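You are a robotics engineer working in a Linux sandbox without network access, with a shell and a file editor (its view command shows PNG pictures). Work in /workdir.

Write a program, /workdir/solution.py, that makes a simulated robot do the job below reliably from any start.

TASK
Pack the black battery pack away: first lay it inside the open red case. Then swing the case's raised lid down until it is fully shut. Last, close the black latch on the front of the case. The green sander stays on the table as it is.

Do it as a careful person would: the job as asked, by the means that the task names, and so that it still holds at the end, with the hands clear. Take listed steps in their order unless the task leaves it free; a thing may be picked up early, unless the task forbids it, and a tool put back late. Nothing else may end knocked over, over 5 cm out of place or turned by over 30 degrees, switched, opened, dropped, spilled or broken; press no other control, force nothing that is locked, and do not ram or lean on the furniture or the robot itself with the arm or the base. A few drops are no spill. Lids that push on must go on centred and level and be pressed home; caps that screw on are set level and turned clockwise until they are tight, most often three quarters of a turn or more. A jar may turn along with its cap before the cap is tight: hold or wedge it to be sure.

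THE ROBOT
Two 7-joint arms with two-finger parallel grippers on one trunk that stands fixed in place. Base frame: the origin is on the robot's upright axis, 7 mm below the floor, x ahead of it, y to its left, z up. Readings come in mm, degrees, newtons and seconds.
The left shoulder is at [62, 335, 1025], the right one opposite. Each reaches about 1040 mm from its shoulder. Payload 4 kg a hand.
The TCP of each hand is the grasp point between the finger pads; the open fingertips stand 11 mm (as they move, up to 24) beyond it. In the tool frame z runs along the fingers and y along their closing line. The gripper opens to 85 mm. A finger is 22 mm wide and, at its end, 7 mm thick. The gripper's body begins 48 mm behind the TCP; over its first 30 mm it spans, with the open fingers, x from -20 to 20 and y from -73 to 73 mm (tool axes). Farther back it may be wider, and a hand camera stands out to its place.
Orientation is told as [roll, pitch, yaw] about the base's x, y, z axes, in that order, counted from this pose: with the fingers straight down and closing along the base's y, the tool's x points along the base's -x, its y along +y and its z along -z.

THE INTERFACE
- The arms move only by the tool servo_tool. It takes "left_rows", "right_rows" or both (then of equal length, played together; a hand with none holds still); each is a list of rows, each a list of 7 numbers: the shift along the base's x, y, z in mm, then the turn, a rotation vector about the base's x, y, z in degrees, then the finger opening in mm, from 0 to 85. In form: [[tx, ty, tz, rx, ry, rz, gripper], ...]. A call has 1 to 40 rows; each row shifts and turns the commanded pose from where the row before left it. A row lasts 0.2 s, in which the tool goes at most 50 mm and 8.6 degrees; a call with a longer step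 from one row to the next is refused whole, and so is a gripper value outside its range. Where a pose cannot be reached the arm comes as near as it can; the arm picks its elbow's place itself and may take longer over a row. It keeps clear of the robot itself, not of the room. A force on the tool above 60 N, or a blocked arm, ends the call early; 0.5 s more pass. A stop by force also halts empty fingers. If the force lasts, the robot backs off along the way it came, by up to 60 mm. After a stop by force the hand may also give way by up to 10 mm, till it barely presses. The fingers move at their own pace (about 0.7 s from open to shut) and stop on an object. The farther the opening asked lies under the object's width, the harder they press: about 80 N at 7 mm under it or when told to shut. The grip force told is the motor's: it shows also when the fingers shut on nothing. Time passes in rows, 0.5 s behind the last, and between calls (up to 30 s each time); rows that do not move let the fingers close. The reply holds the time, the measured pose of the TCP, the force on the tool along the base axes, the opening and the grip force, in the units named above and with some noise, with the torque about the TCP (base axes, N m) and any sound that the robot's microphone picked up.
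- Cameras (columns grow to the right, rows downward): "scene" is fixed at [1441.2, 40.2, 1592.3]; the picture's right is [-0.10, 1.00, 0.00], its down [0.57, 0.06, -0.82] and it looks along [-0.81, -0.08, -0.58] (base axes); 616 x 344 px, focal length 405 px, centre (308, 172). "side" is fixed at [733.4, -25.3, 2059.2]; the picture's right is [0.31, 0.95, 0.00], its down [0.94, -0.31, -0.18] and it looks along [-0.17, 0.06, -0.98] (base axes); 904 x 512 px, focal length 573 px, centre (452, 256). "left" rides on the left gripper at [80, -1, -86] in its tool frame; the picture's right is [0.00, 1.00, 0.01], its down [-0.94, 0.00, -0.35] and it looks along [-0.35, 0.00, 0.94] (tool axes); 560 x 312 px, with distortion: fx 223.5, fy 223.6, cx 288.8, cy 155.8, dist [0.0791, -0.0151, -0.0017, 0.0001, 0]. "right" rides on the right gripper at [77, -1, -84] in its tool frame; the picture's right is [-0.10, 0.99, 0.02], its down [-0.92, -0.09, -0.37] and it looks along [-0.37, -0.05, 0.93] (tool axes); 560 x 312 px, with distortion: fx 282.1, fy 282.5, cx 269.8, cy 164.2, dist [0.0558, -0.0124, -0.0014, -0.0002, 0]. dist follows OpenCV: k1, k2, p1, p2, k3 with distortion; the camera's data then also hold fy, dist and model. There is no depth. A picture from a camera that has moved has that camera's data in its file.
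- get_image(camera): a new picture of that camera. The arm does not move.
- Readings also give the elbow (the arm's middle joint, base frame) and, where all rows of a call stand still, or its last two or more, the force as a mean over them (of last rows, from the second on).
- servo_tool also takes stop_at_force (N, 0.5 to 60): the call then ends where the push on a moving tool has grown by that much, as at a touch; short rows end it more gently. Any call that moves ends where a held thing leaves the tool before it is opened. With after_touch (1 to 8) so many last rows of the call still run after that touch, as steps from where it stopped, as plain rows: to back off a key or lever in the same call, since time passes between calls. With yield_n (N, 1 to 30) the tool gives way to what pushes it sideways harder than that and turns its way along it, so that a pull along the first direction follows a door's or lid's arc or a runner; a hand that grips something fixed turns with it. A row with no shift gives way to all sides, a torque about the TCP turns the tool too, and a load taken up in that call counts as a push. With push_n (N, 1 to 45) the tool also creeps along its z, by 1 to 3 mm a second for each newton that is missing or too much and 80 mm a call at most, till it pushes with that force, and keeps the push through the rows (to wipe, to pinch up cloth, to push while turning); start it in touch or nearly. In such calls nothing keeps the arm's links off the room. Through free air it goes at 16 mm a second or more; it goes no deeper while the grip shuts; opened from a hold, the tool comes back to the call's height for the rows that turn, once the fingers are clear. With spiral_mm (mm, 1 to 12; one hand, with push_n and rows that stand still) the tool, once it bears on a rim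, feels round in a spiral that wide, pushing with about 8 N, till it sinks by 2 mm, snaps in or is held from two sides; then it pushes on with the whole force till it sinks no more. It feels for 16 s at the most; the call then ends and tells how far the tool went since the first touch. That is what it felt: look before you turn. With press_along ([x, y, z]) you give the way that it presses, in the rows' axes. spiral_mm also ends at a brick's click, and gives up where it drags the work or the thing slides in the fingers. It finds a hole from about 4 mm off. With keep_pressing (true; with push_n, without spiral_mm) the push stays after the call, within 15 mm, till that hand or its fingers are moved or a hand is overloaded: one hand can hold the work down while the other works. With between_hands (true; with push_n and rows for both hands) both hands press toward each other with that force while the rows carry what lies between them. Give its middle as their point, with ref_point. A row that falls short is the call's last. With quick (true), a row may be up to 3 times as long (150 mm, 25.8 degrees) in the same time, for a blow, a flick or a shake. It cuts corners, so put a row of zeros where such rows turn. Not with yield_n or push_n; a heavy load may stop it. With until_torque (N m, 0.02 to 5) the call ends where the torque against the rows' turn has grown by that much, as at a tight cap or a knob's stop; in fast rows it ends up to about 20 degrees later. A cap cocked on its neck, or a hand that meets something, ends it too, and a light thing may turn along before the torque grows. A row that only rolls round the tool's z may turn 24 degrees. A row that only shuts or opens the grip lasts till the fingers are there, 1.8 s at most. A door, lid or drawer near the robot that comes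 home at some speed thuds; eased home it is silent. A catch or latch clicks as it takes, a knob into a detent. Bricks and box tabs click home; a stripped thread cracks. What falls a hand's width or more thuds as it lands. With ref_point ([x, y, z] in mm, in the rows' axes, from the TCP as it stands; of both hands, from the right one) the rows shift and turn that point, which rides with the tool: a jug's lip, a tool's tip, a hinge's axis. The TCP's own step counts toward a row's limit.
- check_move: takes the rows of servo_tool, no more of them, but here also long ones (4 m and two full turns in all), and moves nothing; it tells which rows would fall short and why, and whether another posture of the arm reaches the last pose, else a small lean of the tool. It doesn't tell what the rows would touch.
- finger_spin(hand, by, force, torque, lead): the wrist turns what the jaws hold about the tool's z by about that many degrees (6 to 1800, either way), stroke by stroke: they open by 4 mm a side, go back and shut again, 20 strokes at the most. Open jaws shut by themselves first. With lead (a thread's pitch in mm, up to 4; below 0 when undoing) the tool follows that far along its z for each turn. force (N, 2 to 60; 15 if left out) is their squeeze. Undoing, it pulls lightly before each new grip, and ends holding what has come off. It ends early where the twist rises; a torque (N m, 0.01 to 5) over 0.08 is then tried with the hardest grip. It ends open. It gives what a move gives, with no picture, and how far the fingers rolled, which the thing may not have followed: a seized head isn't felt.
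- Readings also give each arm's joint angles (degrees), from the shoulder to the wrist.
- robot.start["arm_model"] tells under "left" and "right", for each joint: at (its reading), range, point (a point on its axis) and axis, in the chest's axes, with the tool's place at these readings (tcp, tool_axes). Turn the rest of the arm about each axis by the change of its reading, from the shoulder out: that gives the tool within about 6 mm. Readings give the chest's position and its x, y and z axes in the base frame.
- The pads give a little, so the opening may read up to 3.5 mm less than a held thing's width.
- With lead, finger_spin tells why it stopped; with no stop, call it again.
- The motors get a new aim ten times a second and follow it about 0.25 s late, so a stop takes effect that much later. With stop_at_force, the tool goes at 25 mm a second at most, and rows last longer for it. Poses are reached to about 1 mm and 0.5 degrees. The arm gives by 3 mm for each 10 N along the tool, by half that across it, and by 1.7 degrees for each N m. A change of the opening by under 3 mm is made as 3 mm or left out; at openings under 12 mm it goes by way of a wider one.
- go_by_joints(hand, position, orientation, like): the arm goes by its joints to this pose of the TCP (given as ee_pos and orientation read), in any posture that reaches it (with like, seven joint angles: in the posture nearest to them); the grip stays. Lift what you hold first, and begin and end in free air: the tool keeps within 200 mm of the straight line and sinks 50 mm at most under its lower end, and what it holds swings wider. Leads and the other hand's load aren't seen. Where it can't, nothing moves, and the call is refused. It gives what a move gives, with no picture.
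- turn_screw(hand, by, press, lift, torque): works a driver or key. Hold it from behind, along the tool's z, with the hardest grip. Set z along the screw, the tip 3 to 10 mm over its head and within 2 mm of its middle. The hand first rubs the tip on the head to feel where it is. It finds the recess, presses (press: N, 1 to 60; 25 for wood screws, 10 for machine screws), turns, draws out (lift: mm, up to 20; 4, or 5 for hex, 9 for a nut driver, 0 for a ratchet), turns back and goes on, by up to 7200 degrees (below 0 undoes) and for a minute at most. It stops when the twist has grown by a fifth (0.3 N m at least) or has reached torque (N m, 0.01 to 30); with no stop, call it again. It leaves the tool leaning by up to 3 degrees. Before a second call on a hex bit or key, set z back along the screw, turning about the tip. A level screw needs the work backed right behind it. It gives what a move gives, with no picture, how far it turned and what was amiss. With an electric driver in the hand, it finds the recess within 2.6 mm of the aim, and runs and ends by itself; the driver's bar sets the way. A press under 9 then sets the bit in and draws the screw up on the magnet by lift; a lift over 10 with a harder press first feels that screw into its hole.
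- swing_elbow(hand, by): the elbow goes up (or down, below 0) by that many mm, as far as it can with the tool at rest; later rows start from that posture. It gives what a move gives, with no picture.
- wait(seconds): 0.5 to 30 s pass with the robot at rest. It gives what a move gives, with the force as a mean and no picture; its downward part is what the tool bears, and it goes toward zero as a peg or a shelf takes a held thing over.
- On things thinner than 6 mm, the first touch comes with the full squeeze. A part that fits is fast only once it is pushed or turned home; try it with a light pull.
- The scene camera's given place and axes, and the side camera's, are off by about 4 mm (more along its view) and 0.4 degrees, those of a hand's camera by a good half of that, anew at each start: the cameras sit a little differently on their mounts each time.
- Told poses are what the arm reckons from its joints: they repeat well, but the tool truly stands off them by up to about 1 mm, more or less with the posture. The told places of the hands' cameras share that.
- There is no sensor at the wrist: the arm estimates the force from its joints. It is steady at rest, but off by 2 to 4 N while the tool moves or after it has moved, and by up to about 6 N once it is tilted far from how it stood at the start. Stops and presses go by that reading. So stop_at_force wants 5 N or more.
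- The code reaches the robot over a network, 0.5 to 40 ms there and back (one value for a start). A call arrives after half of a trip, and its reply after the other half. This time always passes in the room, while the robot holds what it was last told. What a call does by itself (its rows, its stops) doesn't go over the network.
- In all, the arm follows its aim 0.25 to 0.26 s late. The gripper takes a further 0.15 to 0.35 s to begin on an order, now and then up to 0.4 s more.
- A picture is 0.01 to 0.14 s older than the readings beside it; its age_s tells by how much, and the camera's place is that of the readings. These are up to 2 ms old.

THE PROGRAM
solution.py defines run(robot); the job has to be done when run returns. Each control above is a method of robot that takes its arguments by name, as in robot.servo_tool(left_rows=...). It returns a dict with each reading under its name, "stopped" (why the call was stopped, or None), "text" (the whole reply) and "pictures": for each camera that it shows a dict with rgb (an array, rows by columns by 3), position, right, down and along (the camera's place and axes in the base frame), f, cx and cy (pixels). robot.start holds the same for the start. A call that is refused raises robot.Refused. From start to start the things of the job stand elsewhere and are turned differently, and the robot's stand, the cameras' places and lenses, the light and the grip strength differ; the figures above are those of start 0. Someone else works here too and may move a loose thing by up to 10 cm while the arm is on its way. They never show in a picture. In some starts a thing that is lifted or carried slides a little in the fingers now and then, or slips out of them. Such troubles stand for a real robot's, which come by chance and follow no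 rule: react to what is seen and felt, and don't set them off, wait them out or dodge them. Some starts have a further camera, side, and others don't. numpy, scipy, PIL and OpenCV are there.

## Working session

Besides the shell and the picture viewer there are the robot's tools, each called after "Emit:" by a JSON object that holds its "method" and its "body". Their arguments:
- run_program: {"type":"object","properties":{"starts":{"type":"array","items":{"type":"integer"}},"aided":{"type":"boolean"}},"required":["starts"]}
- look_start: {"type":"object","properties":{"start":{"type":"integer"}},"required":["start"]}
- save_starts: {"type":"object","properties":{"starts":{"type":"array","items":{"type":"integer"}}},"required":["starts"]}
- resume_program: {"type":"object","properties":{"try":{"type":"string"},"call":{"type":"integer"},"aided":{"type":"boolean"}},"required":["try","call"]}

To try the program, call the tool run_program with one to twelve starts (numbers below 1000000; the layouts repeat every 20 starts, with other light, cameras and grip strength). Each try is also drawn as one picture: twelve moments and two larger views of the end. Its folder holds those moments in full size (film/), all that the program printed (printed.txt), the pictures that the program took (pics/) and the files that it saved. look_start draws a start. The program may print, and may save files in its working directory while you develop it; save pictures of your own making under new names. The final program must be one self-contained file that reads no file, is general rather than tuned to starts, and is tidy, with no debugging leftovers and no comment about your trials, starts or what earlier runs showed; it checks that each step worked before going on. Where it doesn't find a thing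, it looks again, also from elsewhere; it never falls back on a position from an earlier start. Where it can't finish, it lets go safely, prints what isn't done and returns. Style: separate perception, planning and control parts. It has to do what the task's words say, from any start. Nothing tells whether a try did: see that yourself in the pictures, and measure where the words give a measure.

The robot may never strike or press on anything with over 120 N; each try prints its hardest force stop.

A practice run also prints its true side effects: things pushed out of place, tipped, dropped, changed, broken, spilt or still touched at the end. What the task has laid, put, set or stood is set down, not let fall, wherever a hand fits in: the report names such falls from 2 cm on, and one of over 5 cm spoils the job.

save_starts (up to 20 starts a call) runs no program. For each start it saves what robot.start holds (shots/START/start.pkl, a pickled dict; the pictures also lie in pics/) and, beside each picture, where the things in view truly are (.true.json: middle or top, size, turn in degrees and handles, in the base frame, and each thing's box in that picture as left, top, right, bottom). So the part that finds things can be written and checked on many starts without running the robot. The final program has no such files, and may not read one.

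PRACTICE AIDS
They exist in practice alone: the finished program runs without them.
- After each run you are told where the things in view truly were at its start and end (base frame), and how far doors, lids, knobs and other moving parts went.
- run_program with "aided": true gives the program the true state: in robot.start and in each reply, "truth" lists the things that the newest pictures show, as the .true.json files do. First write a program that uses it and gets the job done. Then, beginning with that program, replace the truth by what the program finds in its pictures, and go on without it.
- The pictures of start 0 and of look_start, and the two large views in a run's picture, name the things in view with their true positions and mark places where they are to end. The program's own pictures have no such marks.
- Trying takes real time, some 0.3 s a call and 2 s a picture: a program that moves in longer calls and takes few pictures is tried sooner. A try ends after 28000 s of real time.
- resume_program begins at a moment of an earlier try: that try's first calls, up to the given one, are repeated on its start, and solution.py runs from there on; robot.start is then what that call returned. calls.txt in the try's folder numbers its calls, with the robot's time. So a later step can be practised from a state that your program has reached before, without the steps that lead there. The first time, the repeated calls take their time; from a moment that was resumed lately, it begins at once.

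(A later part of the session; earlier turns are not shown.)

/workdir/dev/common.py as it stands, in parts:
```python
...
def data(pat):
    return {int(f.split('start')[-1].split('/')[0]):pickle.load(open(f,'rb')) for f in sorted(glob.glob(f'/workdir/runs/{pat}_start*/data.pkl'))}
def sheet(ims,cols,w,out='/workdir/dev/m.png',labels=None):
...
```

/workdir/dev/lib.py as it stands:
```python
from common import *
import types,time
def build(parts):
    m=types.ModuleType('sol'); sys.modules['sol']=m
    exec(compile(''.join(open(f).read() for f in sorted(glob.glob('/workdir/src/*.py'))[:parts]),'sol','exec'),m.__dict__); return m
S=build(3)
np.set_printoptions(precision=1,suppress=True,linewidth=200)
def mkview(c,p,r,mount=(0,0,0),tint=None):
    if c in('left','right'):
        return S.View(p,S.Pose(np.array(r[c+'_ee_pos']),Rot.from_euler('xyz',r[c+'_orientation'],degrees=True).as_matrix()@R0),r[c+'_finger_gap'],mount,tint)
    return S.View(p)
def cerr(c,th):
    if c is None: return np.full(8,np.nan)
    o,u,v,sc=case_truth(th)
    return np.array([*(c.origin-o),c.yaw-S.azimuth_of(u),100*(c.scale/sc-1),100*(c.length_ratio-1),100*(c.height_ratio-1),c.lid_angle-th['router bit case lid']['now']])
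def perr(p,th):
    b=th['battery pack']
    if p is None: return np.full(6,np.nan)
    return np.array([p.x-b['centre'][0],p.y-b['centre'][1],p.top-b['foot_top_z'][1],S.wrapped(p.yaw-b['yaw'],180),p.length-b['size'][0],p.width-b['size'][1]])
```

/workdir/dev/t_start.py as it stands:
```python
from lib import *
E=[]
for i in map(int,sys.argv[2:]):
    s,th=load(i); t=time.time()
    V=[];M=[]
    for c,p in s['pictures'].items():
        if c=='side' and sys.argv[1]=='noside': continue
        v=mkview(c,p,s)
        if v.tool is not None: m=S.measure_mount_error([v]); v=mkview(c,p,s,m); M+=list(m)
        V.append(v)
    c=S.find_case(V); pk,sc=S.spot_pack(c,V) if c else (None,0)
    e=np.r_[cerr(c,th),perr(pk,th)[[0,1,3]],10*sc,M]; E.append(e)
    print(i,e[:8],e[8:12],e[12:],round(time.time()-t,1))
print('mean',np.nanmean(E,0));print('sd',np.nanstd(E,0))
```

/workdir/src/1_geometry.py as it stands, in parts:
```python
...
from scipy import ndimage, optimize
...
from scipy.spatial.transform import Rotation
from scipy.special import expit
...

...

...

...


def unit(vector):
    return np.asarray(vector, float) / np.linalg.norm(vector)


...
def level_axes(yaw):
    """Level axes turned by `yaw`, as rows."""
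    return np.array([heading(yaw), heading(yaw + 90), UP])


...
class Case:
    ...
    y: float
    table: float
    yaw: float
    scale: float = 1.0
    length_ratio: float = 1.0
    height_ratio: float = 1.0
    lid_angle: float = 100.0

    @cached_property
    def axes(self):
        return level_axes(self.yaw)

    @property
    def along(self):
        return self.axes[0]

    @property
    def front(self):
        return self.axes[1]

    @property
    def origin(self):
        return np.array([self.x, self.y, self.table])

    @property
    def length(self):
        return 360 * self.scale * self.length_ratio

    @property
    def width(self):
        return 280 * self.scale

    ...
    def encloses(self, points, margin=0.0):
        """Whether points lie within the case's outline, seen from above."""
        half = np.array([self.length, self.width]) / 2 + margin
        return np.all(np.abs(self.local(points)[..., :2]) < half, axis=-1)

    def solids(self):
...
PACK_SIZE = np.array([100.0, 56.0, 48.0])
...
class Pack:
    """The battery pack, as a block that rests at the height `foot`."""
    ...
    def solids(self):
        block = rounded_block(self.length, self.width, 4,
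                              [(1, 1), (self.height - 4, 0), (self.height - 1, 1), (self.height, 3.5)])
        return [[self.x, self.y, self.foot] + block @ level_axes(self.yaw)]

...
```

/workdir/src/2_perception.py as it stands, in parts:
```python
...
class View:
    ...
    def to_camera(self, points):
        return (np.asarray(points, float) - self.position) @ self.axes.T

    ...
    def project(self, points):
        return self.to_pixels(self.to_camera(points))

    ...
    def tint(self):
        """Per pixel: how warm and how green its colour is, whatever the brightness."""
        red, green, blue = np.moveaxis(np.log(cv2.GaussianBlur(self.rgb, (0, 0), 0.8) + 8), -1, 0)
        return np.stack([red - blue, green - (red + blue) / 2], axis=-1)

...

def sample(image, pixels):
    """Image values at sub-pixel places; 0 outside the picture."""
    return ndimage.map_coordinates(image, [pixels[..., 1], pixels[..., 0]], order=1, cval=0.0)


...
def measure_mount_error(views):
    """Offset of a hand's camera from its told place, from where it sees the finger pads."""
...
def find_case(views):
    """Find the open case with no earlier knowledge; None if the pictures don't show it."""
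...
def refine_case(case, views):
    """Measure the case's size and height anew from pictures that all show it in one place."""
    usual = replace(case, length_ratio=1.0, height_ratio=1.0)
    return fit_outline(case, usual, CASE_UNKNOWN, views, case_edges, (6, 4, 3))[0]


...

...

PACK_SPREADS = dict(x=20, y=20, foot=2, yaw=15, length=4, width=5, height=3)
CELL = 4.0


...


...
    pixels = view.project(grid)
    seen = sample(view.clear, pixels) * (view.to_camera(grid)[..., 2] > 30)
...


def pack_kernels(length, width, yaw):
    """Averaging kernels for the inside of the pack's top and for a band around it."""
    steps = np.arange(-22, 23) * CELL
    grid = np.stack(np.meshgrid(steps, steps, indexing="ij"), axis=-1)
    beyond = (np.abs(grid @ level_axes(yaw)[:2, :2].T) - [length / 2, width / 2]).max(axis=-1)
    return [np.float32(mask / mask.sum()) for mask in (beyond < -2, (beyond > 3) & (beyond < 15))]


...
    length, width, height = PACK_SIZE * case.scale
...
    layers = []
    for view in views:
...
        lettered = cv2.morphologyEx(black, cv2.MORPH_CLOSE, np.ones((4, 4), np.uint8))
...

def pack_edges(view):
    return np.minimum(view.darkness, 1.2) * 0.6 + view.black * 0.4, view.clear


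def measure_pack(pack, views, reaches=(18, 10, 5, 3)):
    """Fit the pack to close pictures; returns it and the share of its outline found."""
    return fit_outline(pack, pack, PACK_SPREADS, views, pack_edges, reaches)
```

View /workdir/dev/m.png

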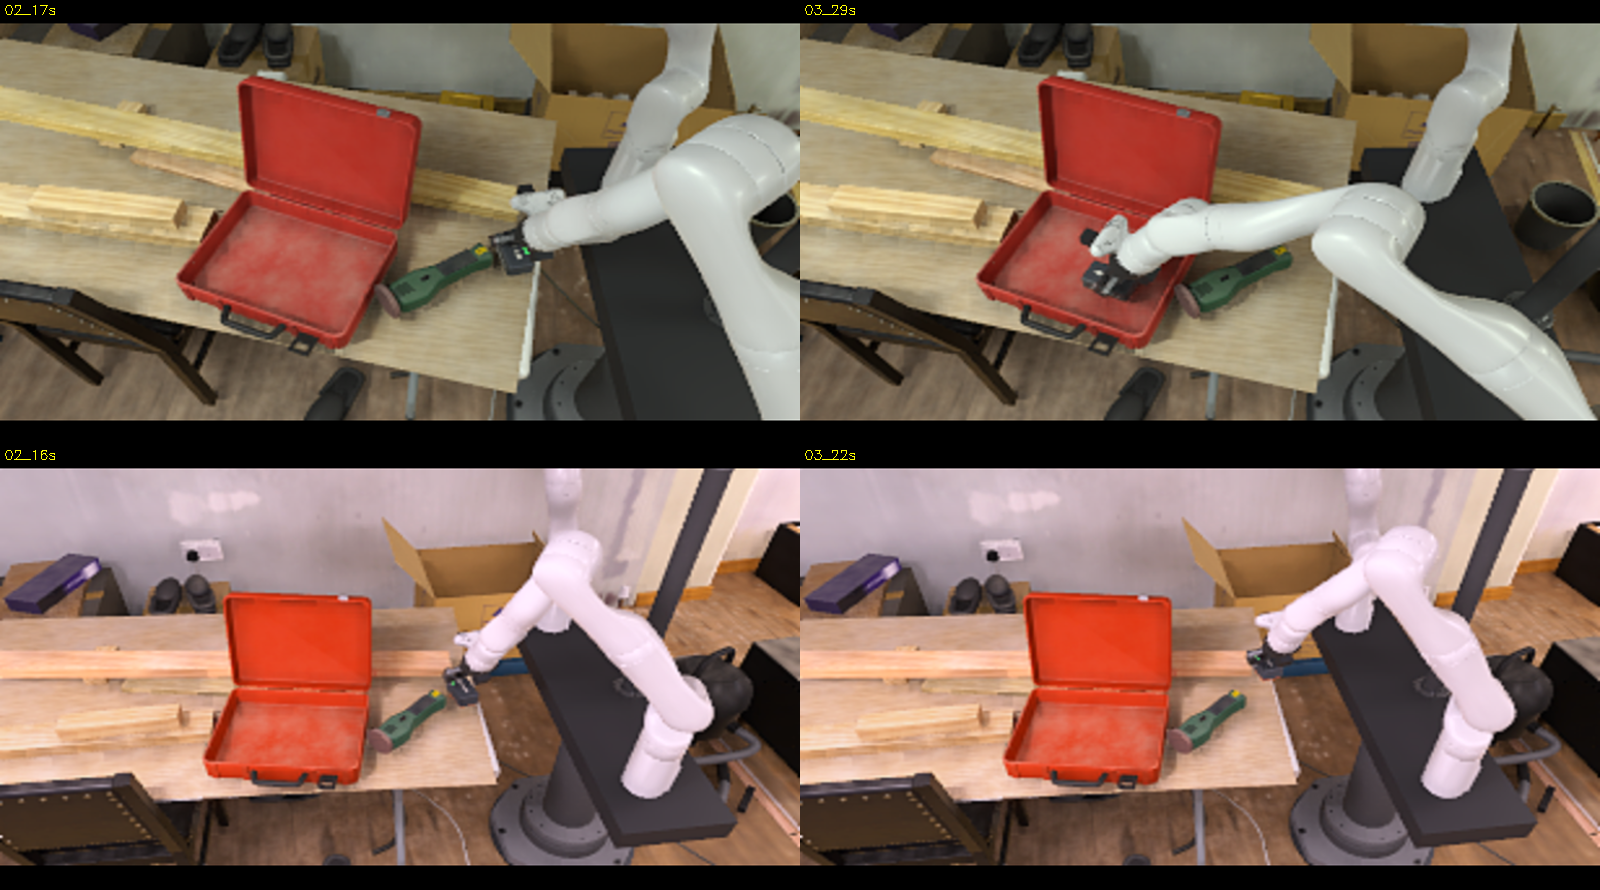

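```bash
cd /workdir && python - <<'E'
import re
g=open('src/1_geometry.py').read()
if 'class Obstacle' not in g:
    g=g.replace("from scipy.spatial.transform import Rotation","from scipy.spatial import ConvexHull\nfrom scipy.spatial.transform import Rotation")
    g=g.replace('''def unit(vector):''','''class Obstacle:
    """An upright prism over the convex outline of some points."""

    def __init__(self, points, top):
        self.sides = ConvexHull(np.asarray(points)[:, :2]).equations
        self.top = top

    def distance(self, points):
        """Level distance of points from the outline; below 0 inside it."""
        return (points[..., :2] @ self.sides[:, :2].T + self.sides[:, 2]).max(axis=-1)


def unit(vector):''')
open('src/1_geometry.py','w').write(g)
p=open('src/2_perception.py').read()
a=p.index('    @cached_property\n    def green(self):'); b=p.index('def sample(')
p=p[:a]+'''    @cached_property
    def _dark_plastic(self):
        """Likelihood that a pixel is dark without the warm tint of shaded wood."""
        cool = expit((self.wood_tint[0] - 0.19 - self.tint[..., 0]) / 0.04)
        return cool * expit((self.darkness - 0.35) / 0.08)

    @cached_property
    def green(self):
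        return self._dark_plastic * expit((self.tint[..., 1] - self.wood_tint[1] - 0.09) / 0.02)

    @cached_property
    def black(self):
        return self._dark_plastic - self.green


'''+p[b:]
a=p.index('# ---- The battery pack ----'); b=p.index('def pack_edges')
p=p[:a]+'''# ---- The battery pack and the sander ----

PACK_SPREADS = dict(x=20, y=20, foot=2, yaw=15, length=4, width=5, height=3)
CELL = 4.0


def level_grid(height):
    """Grid of points over the work area, at one height."""
    lines = np.arange(150, 1150, CELL), np.arange(-600, 600, CELL), [height]
    return np.stack(np.meshgrid(*lines, indexing="ij"), axis=-1)[:, :, 0]


def seen_from_above(view, grid):
    """Which grid points the view sees, and which of them look black and green."""
    pixels = view.project(grid)
    seen = sample(view.clear, pixels) * (view.to_camera(grid)[..., 2] > 30)
    return np.float32([seen, sample(view.black, pixels) * seen, sample(view.green, pixels) * seen])


def pack_kernels(length, width, yaw):
    """Averaging kernels for the inside of the pack's top and for a band around it."""
    steps = np.arange(-22, 23) * CELL
    grid = np.stack(np.meshgrid(steps, steps, indexing="ij"), axis=-1)
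    beyond = (np.abs(grid @ level_axes(yaw)[:2, :2].T) - [length / 2, width / 2]).max(axis=-1)
    return [np.float32(mask / mask.sum()) for mask in (beyond < -2, (beyond > 3) & (beyond < 15))]


def spot_pack(case, views, near=None, ruled_out=()):
    """The best pack-sized black rectangle at the height of the pack's top; None if there is none."""
    length, width, height = PACK_SIZE * case.scale
    grid = level_grid(case.table + height)
    layers = []
    for view in views:
        seen, black, green = seen_from_above(view, grid)
        lettered = cv2.morphologyEx(black, cv2.MORPH_CLOSE, np.ones((4, 4), np.uint8))
        layers.append((seen, lettered - green, black, 1.0 if view.tool is not None else 0.4))
    allowed = np.pad(np.ones(np.array(grid.shape[:2]) - 30, bool), 15)
    if near is not None:
        allowed &= np.linalg.norm((grid - near)[..., :2], axis=-1) < 170
    for place in ruled_out:
        allowed &= np.linalg.norm((grid - place)[..., :2], axis=-1) > 50
    best, best_score = None, 0.3
    for yaw in range(0, 180, 10):
        inside, around = pack_kernels(length, width, yaw)
        total, weight = 0.0, 0.25
        for seen, top, black, trust in layers:
            seen_inside, seen_around = (cv2.filter2D(seen, -1, kernel) for kernel in (inside, around))
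            contrast = (cv2.filter2D(top, -1, inside) / np.maximum(seen_inside, 0.3)
                        - cv2.filter2D(black, -1, around) / np.maximum(seen_around, 0.3))
            share = trust * seen_inside * seen_around
            total, weight = total + share * contrast, weight + share
        score = total / weight * allowed
        index = np.unravel_index(np.argmax(score), score.shape)
        if score[index] > best_score:
            foot = case.table + case.wall * case.encloses(grid[index])
            best, best_score = Pack(*grid[index][:2], foot, yaw, length, width, height), score[index]
    return best, best_score


def find_sander(case, views):
    """The sander as an obstacle, or None if the pictures don't show it."""
    grid = level_grid(case.table + 42 * case.scale)
    seen, _, green = sum(seen_from_above(view, grid) for view in views)
    patches = ndimage.binary_opening(green / (seen + 0.1) > 0.5)
    groups, _ = ndimage.label(ndimage.binary_dilation(patches, iterations=12))
    if patches.sum() < 20:
        return None
    largest = np.argmax(np.bincount(groups[patches]))
    return Obstacle(grid[patches & (groups == largest)], case.table + 60 * case.scale)


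'''+p[b:]
p=p.replace('reaches=(14, 8, 4, 3)):\n    """Fit the pack','reaches=(18, 10, 5, 3)):\n    """Fit the pack')
open('src/2_perception.py','w').write(p)
E
cd dev && (python t_start.py noside $(seq 0 19) > n.txt 2>&1 &) ; cat > t_sander.py <<'E'
from lib import *
D=data('00[67]'); ims=[];lab=[]
for k,d in D.items():
    M={c:S.measure_mount_error([mkview(cc,p,r) for tag,cc,p,th,r in d if cc==c and tag in('start','survey')]) for c in('left','right')}
    def V(*tags,cams=('left','right','scene')): return [mkview(c,p,r,M.get(c)) for tag,c,p,th,r in d if tag in tags and c in cams]
    def T(t): return [th for tag,c,p,th,r in d if tag==t][0]
    c0=S.find_case(V('start')); c1=S.refine_case(c0,V('start','survey'))
    vs=V('bat0','bat1')[:2]
    out=[]
    for vv in (V('start','survey'),V('survey'),vs[:1],vs[1:],V('bat2')[:1]):
        pk,sc=S.spot_pack(c1,vv); out.append((int(np.nan_to_num(np.hypot(*perr(pk,T('survey'))[:2]),nan=-1)),round(float(sc),2)))
    print(k,out)
    ob=S.find_sander(c1,vs); g=S.level_grid(c1.table+42*c1.scale); m=abs(ob.distance(g))<2
    im=np.uint8(vs[0].rgb).copy()
    for x,y in vs[0].project(g[m]): cv2.circle(im,(int(x),int(y)),1,(255,0,255),-1)
    ims.append(im); lab.append(k)
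sheet(ims,4,400,labels=lab)
E
python t_sander.py; sleep 5; cut -c1-90 n.txt
```

```text
26 [(5, 0.56), (-1, 0.3), (5, 0.58), (7, 0.63), (10, 0.63)]
33 [(8, 0.72), (14, 0.47), (8, 0.62), (5, 0.68), (4, 0.67)]
37 [(10, 0.62), (168, 0.4), (8, 0.7), (5, 0.76), (3, 0.68)]
39 [(7, 0.6), (27, 0.4), (7, 0.69), (4, 0.69), (3, 0.62)]
20 [(7, 0.52), (59, 0.37), (5, 0.61), (5, 0.74), (5, 0.7)]
21 [(8, 0.69), (33, 0.46), (2, 0.52), (7, 0.59), (7, 0.6)]
22 [(7, 0.53), (35, 0.35), (7, 0.59), (4, 0.59), (7, 0.61)]
23 [(6, 0.52), (47, 0.46), (10, 0.62), (8, 0.73), (64, 0.71)]
24 [(8, 0.49), (47, 0.35), (7, 0.55), (7, 0.69), (2, 0.61)]
27 [(6, 0.66), (12, 0.39), (4, 0.69), (4, 0.72), (64, 0.73)]
28 [(3, 0.59), (440, 0.36), (5, 0.6), (5, 0.72), (5, 0.68)]
29 [(5, 0.51), (109, 0.34), (6, 0.59), (2, 0.74), (2, 0.66)]
0 [-3.3  1.7 -1.4 -0.4  0.1 -0.6  0.2 -0.1] [0.  7.  1.  6.1] [-3.  -2.5  1.   2.  -1.   6
1 [-4.9 -0.   5.8  0.3 -0.7  0.1  0.5 -0.1] [ 2.   4.  -1.   6.1] [-0.5 -0.5 -2.   1.   0.
2 [-6.4  2.5  3.1  0.3  0.1 -0.4  0.1 -0.2] [ -1.   15.  -13.    6.1] [ 0.  -0.5 -5.  -2.5
3 [ 4.2 -0.6 -6.8  0.3  1.8 -1.2 -0.4 -0.4] [2.  2.  5.  6.1] [-0.5 -3.   3.  -1.5  0.  -6
4 [-3.7  0.5  1.6  0.1 -0.1 -0.6 -0.5  0.3] [-2.   4.  -3.   5.7] [-1.5  0.5 -5.   2.   0.
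5 [ 3.6 -0.3 -6.5  0.1  1.3 -0.1 -0.4 -0.4] [ 0.   4.  -1.   7.4] [-0.5  1.5  0.   0.5 -0.
6 [ 2.5  1.7 -4.1 -0.2  0.6  0.7 -0.4  0.1] [ 1.   5.  -6.   6.8] [-2.5 -1.   0.  -0.5 -0.
7 [ 4.1  0.5 -6.8 -0.   0.9  0.  -0.6 -0.3] [0.  2.  6.  5.6] [-1.5 -1.   1.  -1.  -0.5  0
8 [ 4.2  2.8 -6.3  0.2  1.  -0.  -0.6  0.3] [ 1.   7.  -2.   6.4] [-0.5 -1.  -5.   1.5 -1.
9 [ 0.1  0.2 -6.  -0.1  1.1 -0.3 -0.  -0.7] [-2.   5.  -2.   7.2] [-4.5 -3.5  0.   1.  -0.
10 [ 2.4  2.1 -8.1  0.3  0.9  0.1  0.7 -0.6] [-1.   5.   1.   7.3] [-2.  -1.   1.   0.5  2
11 [ 5.8  1.5 -9.7 -0.6  1.8 -0.1 -0.2 -0.2] [1.  6.  4.  6.4] [ 0.   0.   4.  -1.   1.5  
12 [ 2.  -0.2 -5.2  0.3  1.2  0.1 -0.2 -0.2] [4. 4. 0. 7.] [ 0.5 -3.5 -2.   1.  -0.5 -3. ]
13 [-0.9  2.2 -1.4  0.2  0.5 -0.6 -0.8  0. ] [ 0.   7.  -2.   6.7] [ 0.5 -0.5  3.  -4.5 -1
14 [-2.  -1.6  0.5 -0.   0.2  0.3 -0.3 -0. ] [-1.   8.  -2.   5.3] [ 1.  -1.5  0.  -1.  -3
15 [ 3.7 -4.1 -6.8 -0.   1.9 -0.2 -1.  -0.8] [ 1.  0. -3.  7.] [ 1.   0.5 -2.  -1.5 -0.5 -
16 [ 2.5  0.7 -8.  -0.   1.7 -1.3 -0.7 -0.3] [ 0.   7.  -3.   5.8] [ 1.  -2.5  3.   0.   0
17 [-3.3 -0.4 -2.9 -0.2  0.6 -0.5 -0.3 -0.1] [-8.  7.  1.  7.] [1.5 1.  1.  1.  0.5 5. ] 1
18 [-1.3  2.3  0.1  0.3  0.1  0.3 -0.3 -0.1] [ 0.   5.  -2.   6.6] [-2.5 -2.   1.   1.  -1
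19 [ 0.4  2.1 -9.4  0.3  1.4 -1.4 -0.2 -0.6] [-1.  3. -3.  7.] [ 0.  -2.  -1.  -3.5 -2.   
mean [ 0.5  0.7 -3.9  0.1  0.8 -0.3 -0.3 -0.2 -0.2  5.3 -1.2  6.5 -0.7 -1.1 -0.2 -0.3 -0.5
sd [3.4 1.6 4.3 0.2 0.7 0.5 0.4 0.3 2.3 3.  3.9 0.6 1.5 1.4 2.6 1.7 1.2 3.3]
```

View /workdir/dev/m.png

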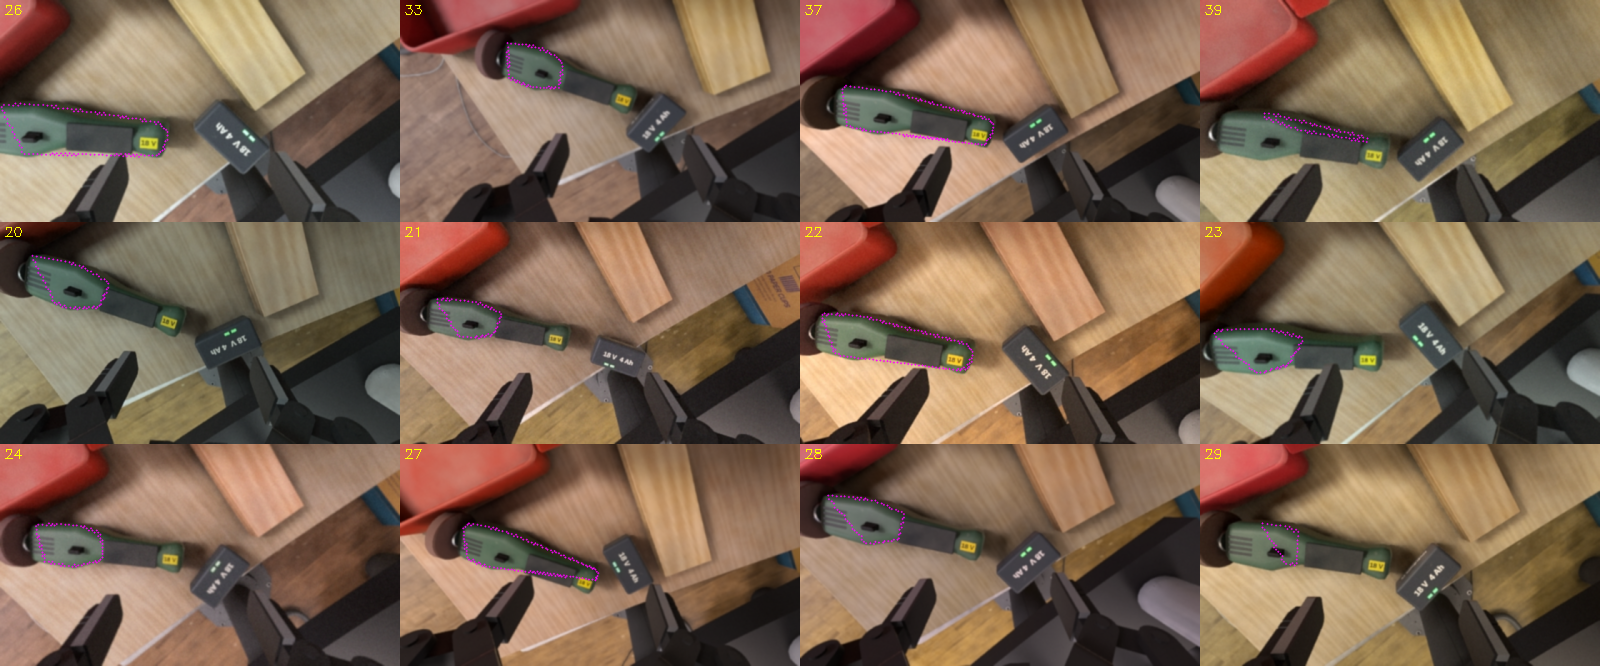

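```bash
cd /workdir && python - <<'E'
p=open('src/2_perception.py').read()
a=p.index('    @cached_property\n    def _dark_plastic(self):'); b=p.index('def sample(')
p=p[:a]+'''    @cached_property
    def green(self):
        """Likelihood of the sander's green."""
        warmth, greenness = np.moveaxis(self.tint - self.wood_tint, -1, 0)
        return expit((greenness - 0.05) / 0.02) * expit((greenness - warmth / 2 - 0.22) / 0.03)

    @cached_property
    def black(self):
        """Likelihood of black plastic: dark, and neither warm like shaded wood nor green."""
        cool = expit((self.wood_tint[0] - 0.19 - self.tint[..., 0]) / 0.04)
        return cool * expit((self.darkness - 0.35) / 0.08) * (1 - self.green)


'''+p[b:]
a=p.index('def find_sander'); b=p.index('def pack_edges')
p=p[:a]+'''def find_sander(case, views):
    """The sander as an obstacle, or None if the pictures don't show it."""
    grid = level_grid(case.table + 42 * case.scale)
    seen, _, green = sum(seen_from_above(view, grid) for view in views)
    patches, _ = ndimage.label(green / (seen + 0.1) > 0.4)
    solid = (patches > 0) & (np.bincount(patches.ravel()) > 15)[patches]
    if solid.sum() < 40:
        return None
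    groups, _ = ndimage.label(ndimage.distance_transform_edt(~solid) * CELL < 45)
    largest = np.argmax(np.bincount(groups[solid]))
    return Obstacle(grid[solid & (groups == largest)], case.table + 60 * case.scale)


'''+p[b:]
open('src/2_perception.py','w').write(p)
E
cd dev && sed -i 's/    im=np.uint8(vs\[0\].rgb).copy()/    im=np.uint8(vs[0].rgb).copy(); im[vs[0].green>0.5,1]=200/' t_sander.py && (python t_start.py noside $(seq 0 19) > n.txt 2>&1 &) ; python t_sander.py; sleep 12; awk -F'[][]' '{print $1,$4}' n.txt | tr '\n' ';'
```

```text
26 [(5, 0.5), (-1, 0.3), (7, 0.55), (7, 0.61), (10, 0.62)]
33 [(8, 0.68), (14, 0.46), (8, 0.6), (5, 0.66), (4, 0.65)]
37 [(10, 0.58), (168, 0.4), (8, 0.65), (5, 0.73), (3, 0.66)]
39 [(7, 0.56), (23, 0.4), (7, 0.68), (4, 0.69), (3, 0.61)]
20 [(8, 0.5), (59, 0.37), (5, 0.59), (5, 0.72), (5, 0.68)]
21 [(8, 0.68), (33, 0.46), (4, 0.49), (7, 0.56), (7, 0.58)]
22 [(11, 0.53), (35, 0.36), (7, 0.57), (4, 0.58), (7, 0.58)]
23 [(6, 0.38), (47, 0.44), (10, 0.59), (8, 0.7), (64, 0.68)]
24 [(8, 0.45), (47, 0.34), (7, 0.5), (7, 0.63), (2, 0.56)]
27 [(6, 0.6), (12, 0.35), (4, 0.65), (4, 0.69), (64, 0.71)]
28 [(3, 0.57), (440, 0.36), (5, 0.57), (5, 0.69), (5, 0.66)]
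29 [(5, 0.49), (109, 0.34), (6, 0.59), (2, 0.73), (2, 0.64)]
0  0.  7.  1.  5.8;1   2.   4.  -1.   5.8;2   -1.   19.  -13.    5.3;3  2.  2.  5.  5.7;4  -2.   4.  -3.   4.2;5   0.   4.  -1.   7.1;6   1.   9.  -6.   6.6;7  -4.   2.  -4.   4.8;8   1.  7. -2.  6.;9  -2.  5. -2.  7.;10  -1.   5.   1.   7.1;11   1.  2. -6.  6.;12  4.  4.  0.  6.9;13   0.   7.  -2.   6.5;14   -1.   16.  -22.    3.1;15   1.   0.  -3.   6.7;16   0.   7.  -3.   4.1;17  -8.   7.   1.   6.8;18   0.   5.  -2.   6.1;19  -1.   3.  -3.   6.7;mean  ;sd  ;
```

View /workdir/dev/m.png

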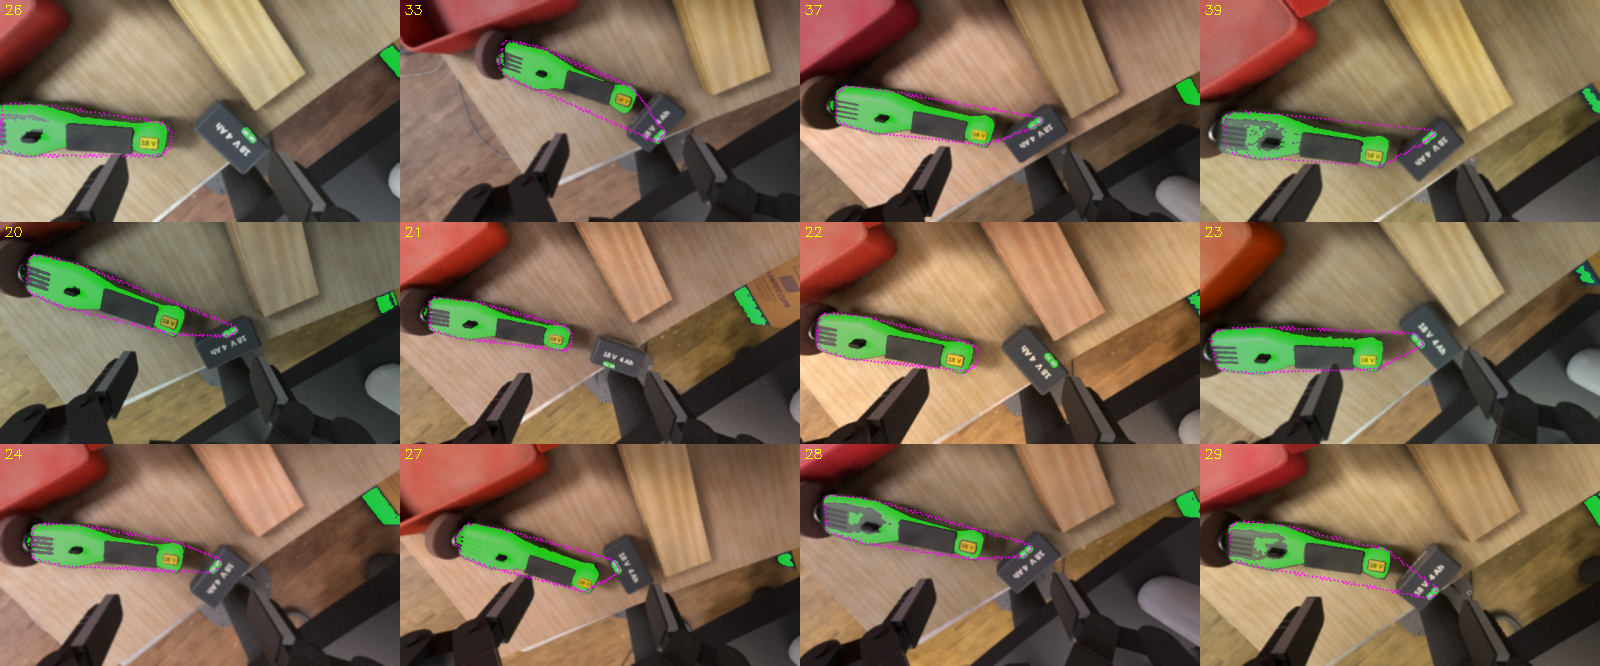

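```bash
cd /workdir && python - <<'E'
p=open('src/2_perception.py').read()
p=p.replace('''        """Likelihood of the sander's green."""
        warmth, greenness = np.moveaxis(self.tint - self.wood_tint, -1, 0)
        return expit((greenness - 0.05) / 0.02) * expit((greenness - warmth / 2 - 0.22) / 0.03)
''','''        """Likelihood of the sander's dark green."""
        warmth, greenness = np.moveaxis(self.tint - self.wood_tint, -1, 0)
        return (expit((greenness - 0.08) / 0.02) * expit((greenness - warmth / 2 - 0.22) / 0.03)
                * expit((self.darkness - 0.3) / 0.08))
''')
p=p.replace('''def find_sander(case, views):
    """The sander as an obstacle, or None if the pictures don't show it."""''','''def find_sander(case, pack, views):
    """The sander as an obstacle, or None if the pictures don't show it."""''')
p=p.replace('''    patches, _ = ndimage.label(green / (seen + 0.1) > 0.4)
''','''    beside_pack = Obstacle(pack.solids()[0], pack.top).distance(grid) > 2
    patches, _ = ndimage.label((green / (seen + 0.1) > 0.35) & beside_pack)
''')
open('src/2_perception.py','w').write(p)
E
cd dev && sed -i 's/ob=S.find_sander(c1,vs)/ob=S.find_sander(c1,S.measure_pack(S.spot_pack(c1,vs[1:])[0],vs[1:])[0],vs)/' t_sander.py && (python t_start.py noside $(seq 0 19) > n.txt 2>&1 &) ; python t_sander.py | head -12; sleep 12; awk -F'[][]' '{print $1,$4}' n.txt | tr '\n' ';'
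```

```text
26 [(5, 0.56), (-1, 0.3), (5, 0.58), (7, 0.63), (10, 0.63)]
33 [(8, 0.72), (14, 0.47), (8, 0.62), (5, 0.68), (4, 0.67)]
37 [(10, 0.62), (168, 0.4), (8, 0.7), (5, 0.75), (3, 0.68)]
39 [(7, 0.59), (27, 0.4), (7, 0.69), (4, 0.69), (3, 0.62)]
20 [(7, 0.52), (59, 0.37), (5, 0.61), (5, 0.74), (5, 0.7)]
21 [(8, 0.69), (33, 0.46), (4, 0.52), (7, 0.59), (7, 0.6)]
22 [(7, 0.53), (35, 0.35), (7, 0.59), (4, 0.59), (7, 0.6)]
23 [(6, 0.51), (47, 0.45), (10, 0.62), (8, 0.73), (64, 0.71)]
24 [(8, 0.49), (47, 0.36), (7, 0.55), (7, 0.68), (2, 0.61)]
27 [(6, 0.65), (12, 0.38), (4, 0.68), (4, 0.72), (64, 0.73)]
28 [(3, 0.58), (440, 0.36), (5, 0.6), (5, 0.71), (5, 0.67)]
29 [(5, 0.51), (109, 0.34), (6, 0.59), (2, 0.74), (2, 0.66)]
0  0. 7. 1. 6.;1   2.   4.  -1.   6.1;2   -1.  15. -13.   6.;3  2. 2. 5. 6.;4  -2.   4.  -3.   5.6;5   0.   4.  -1.   7.4;6   1.   5.  -6.   6.8;7  -4.   2.  -4.   5.5;8   1.   7.  -2.   6.4;9  -2.   5.  -2.   7.2;10  -1.   5.   1.   7.3;11  1.  6.  4.  6.4;12  4. 4. 0. 7.;13   0.   7.  -2.   6.7;14  -1.   8.  -2.   5.1;15   1.   0.  -3.   6.9;16   0.   7.  -3.   5.8;17  -8.  7.  1.  7.;18   0.   5.  -2.   6.6;19  -1.   3.  -3.   6.9;mean  ;sd  ;
```

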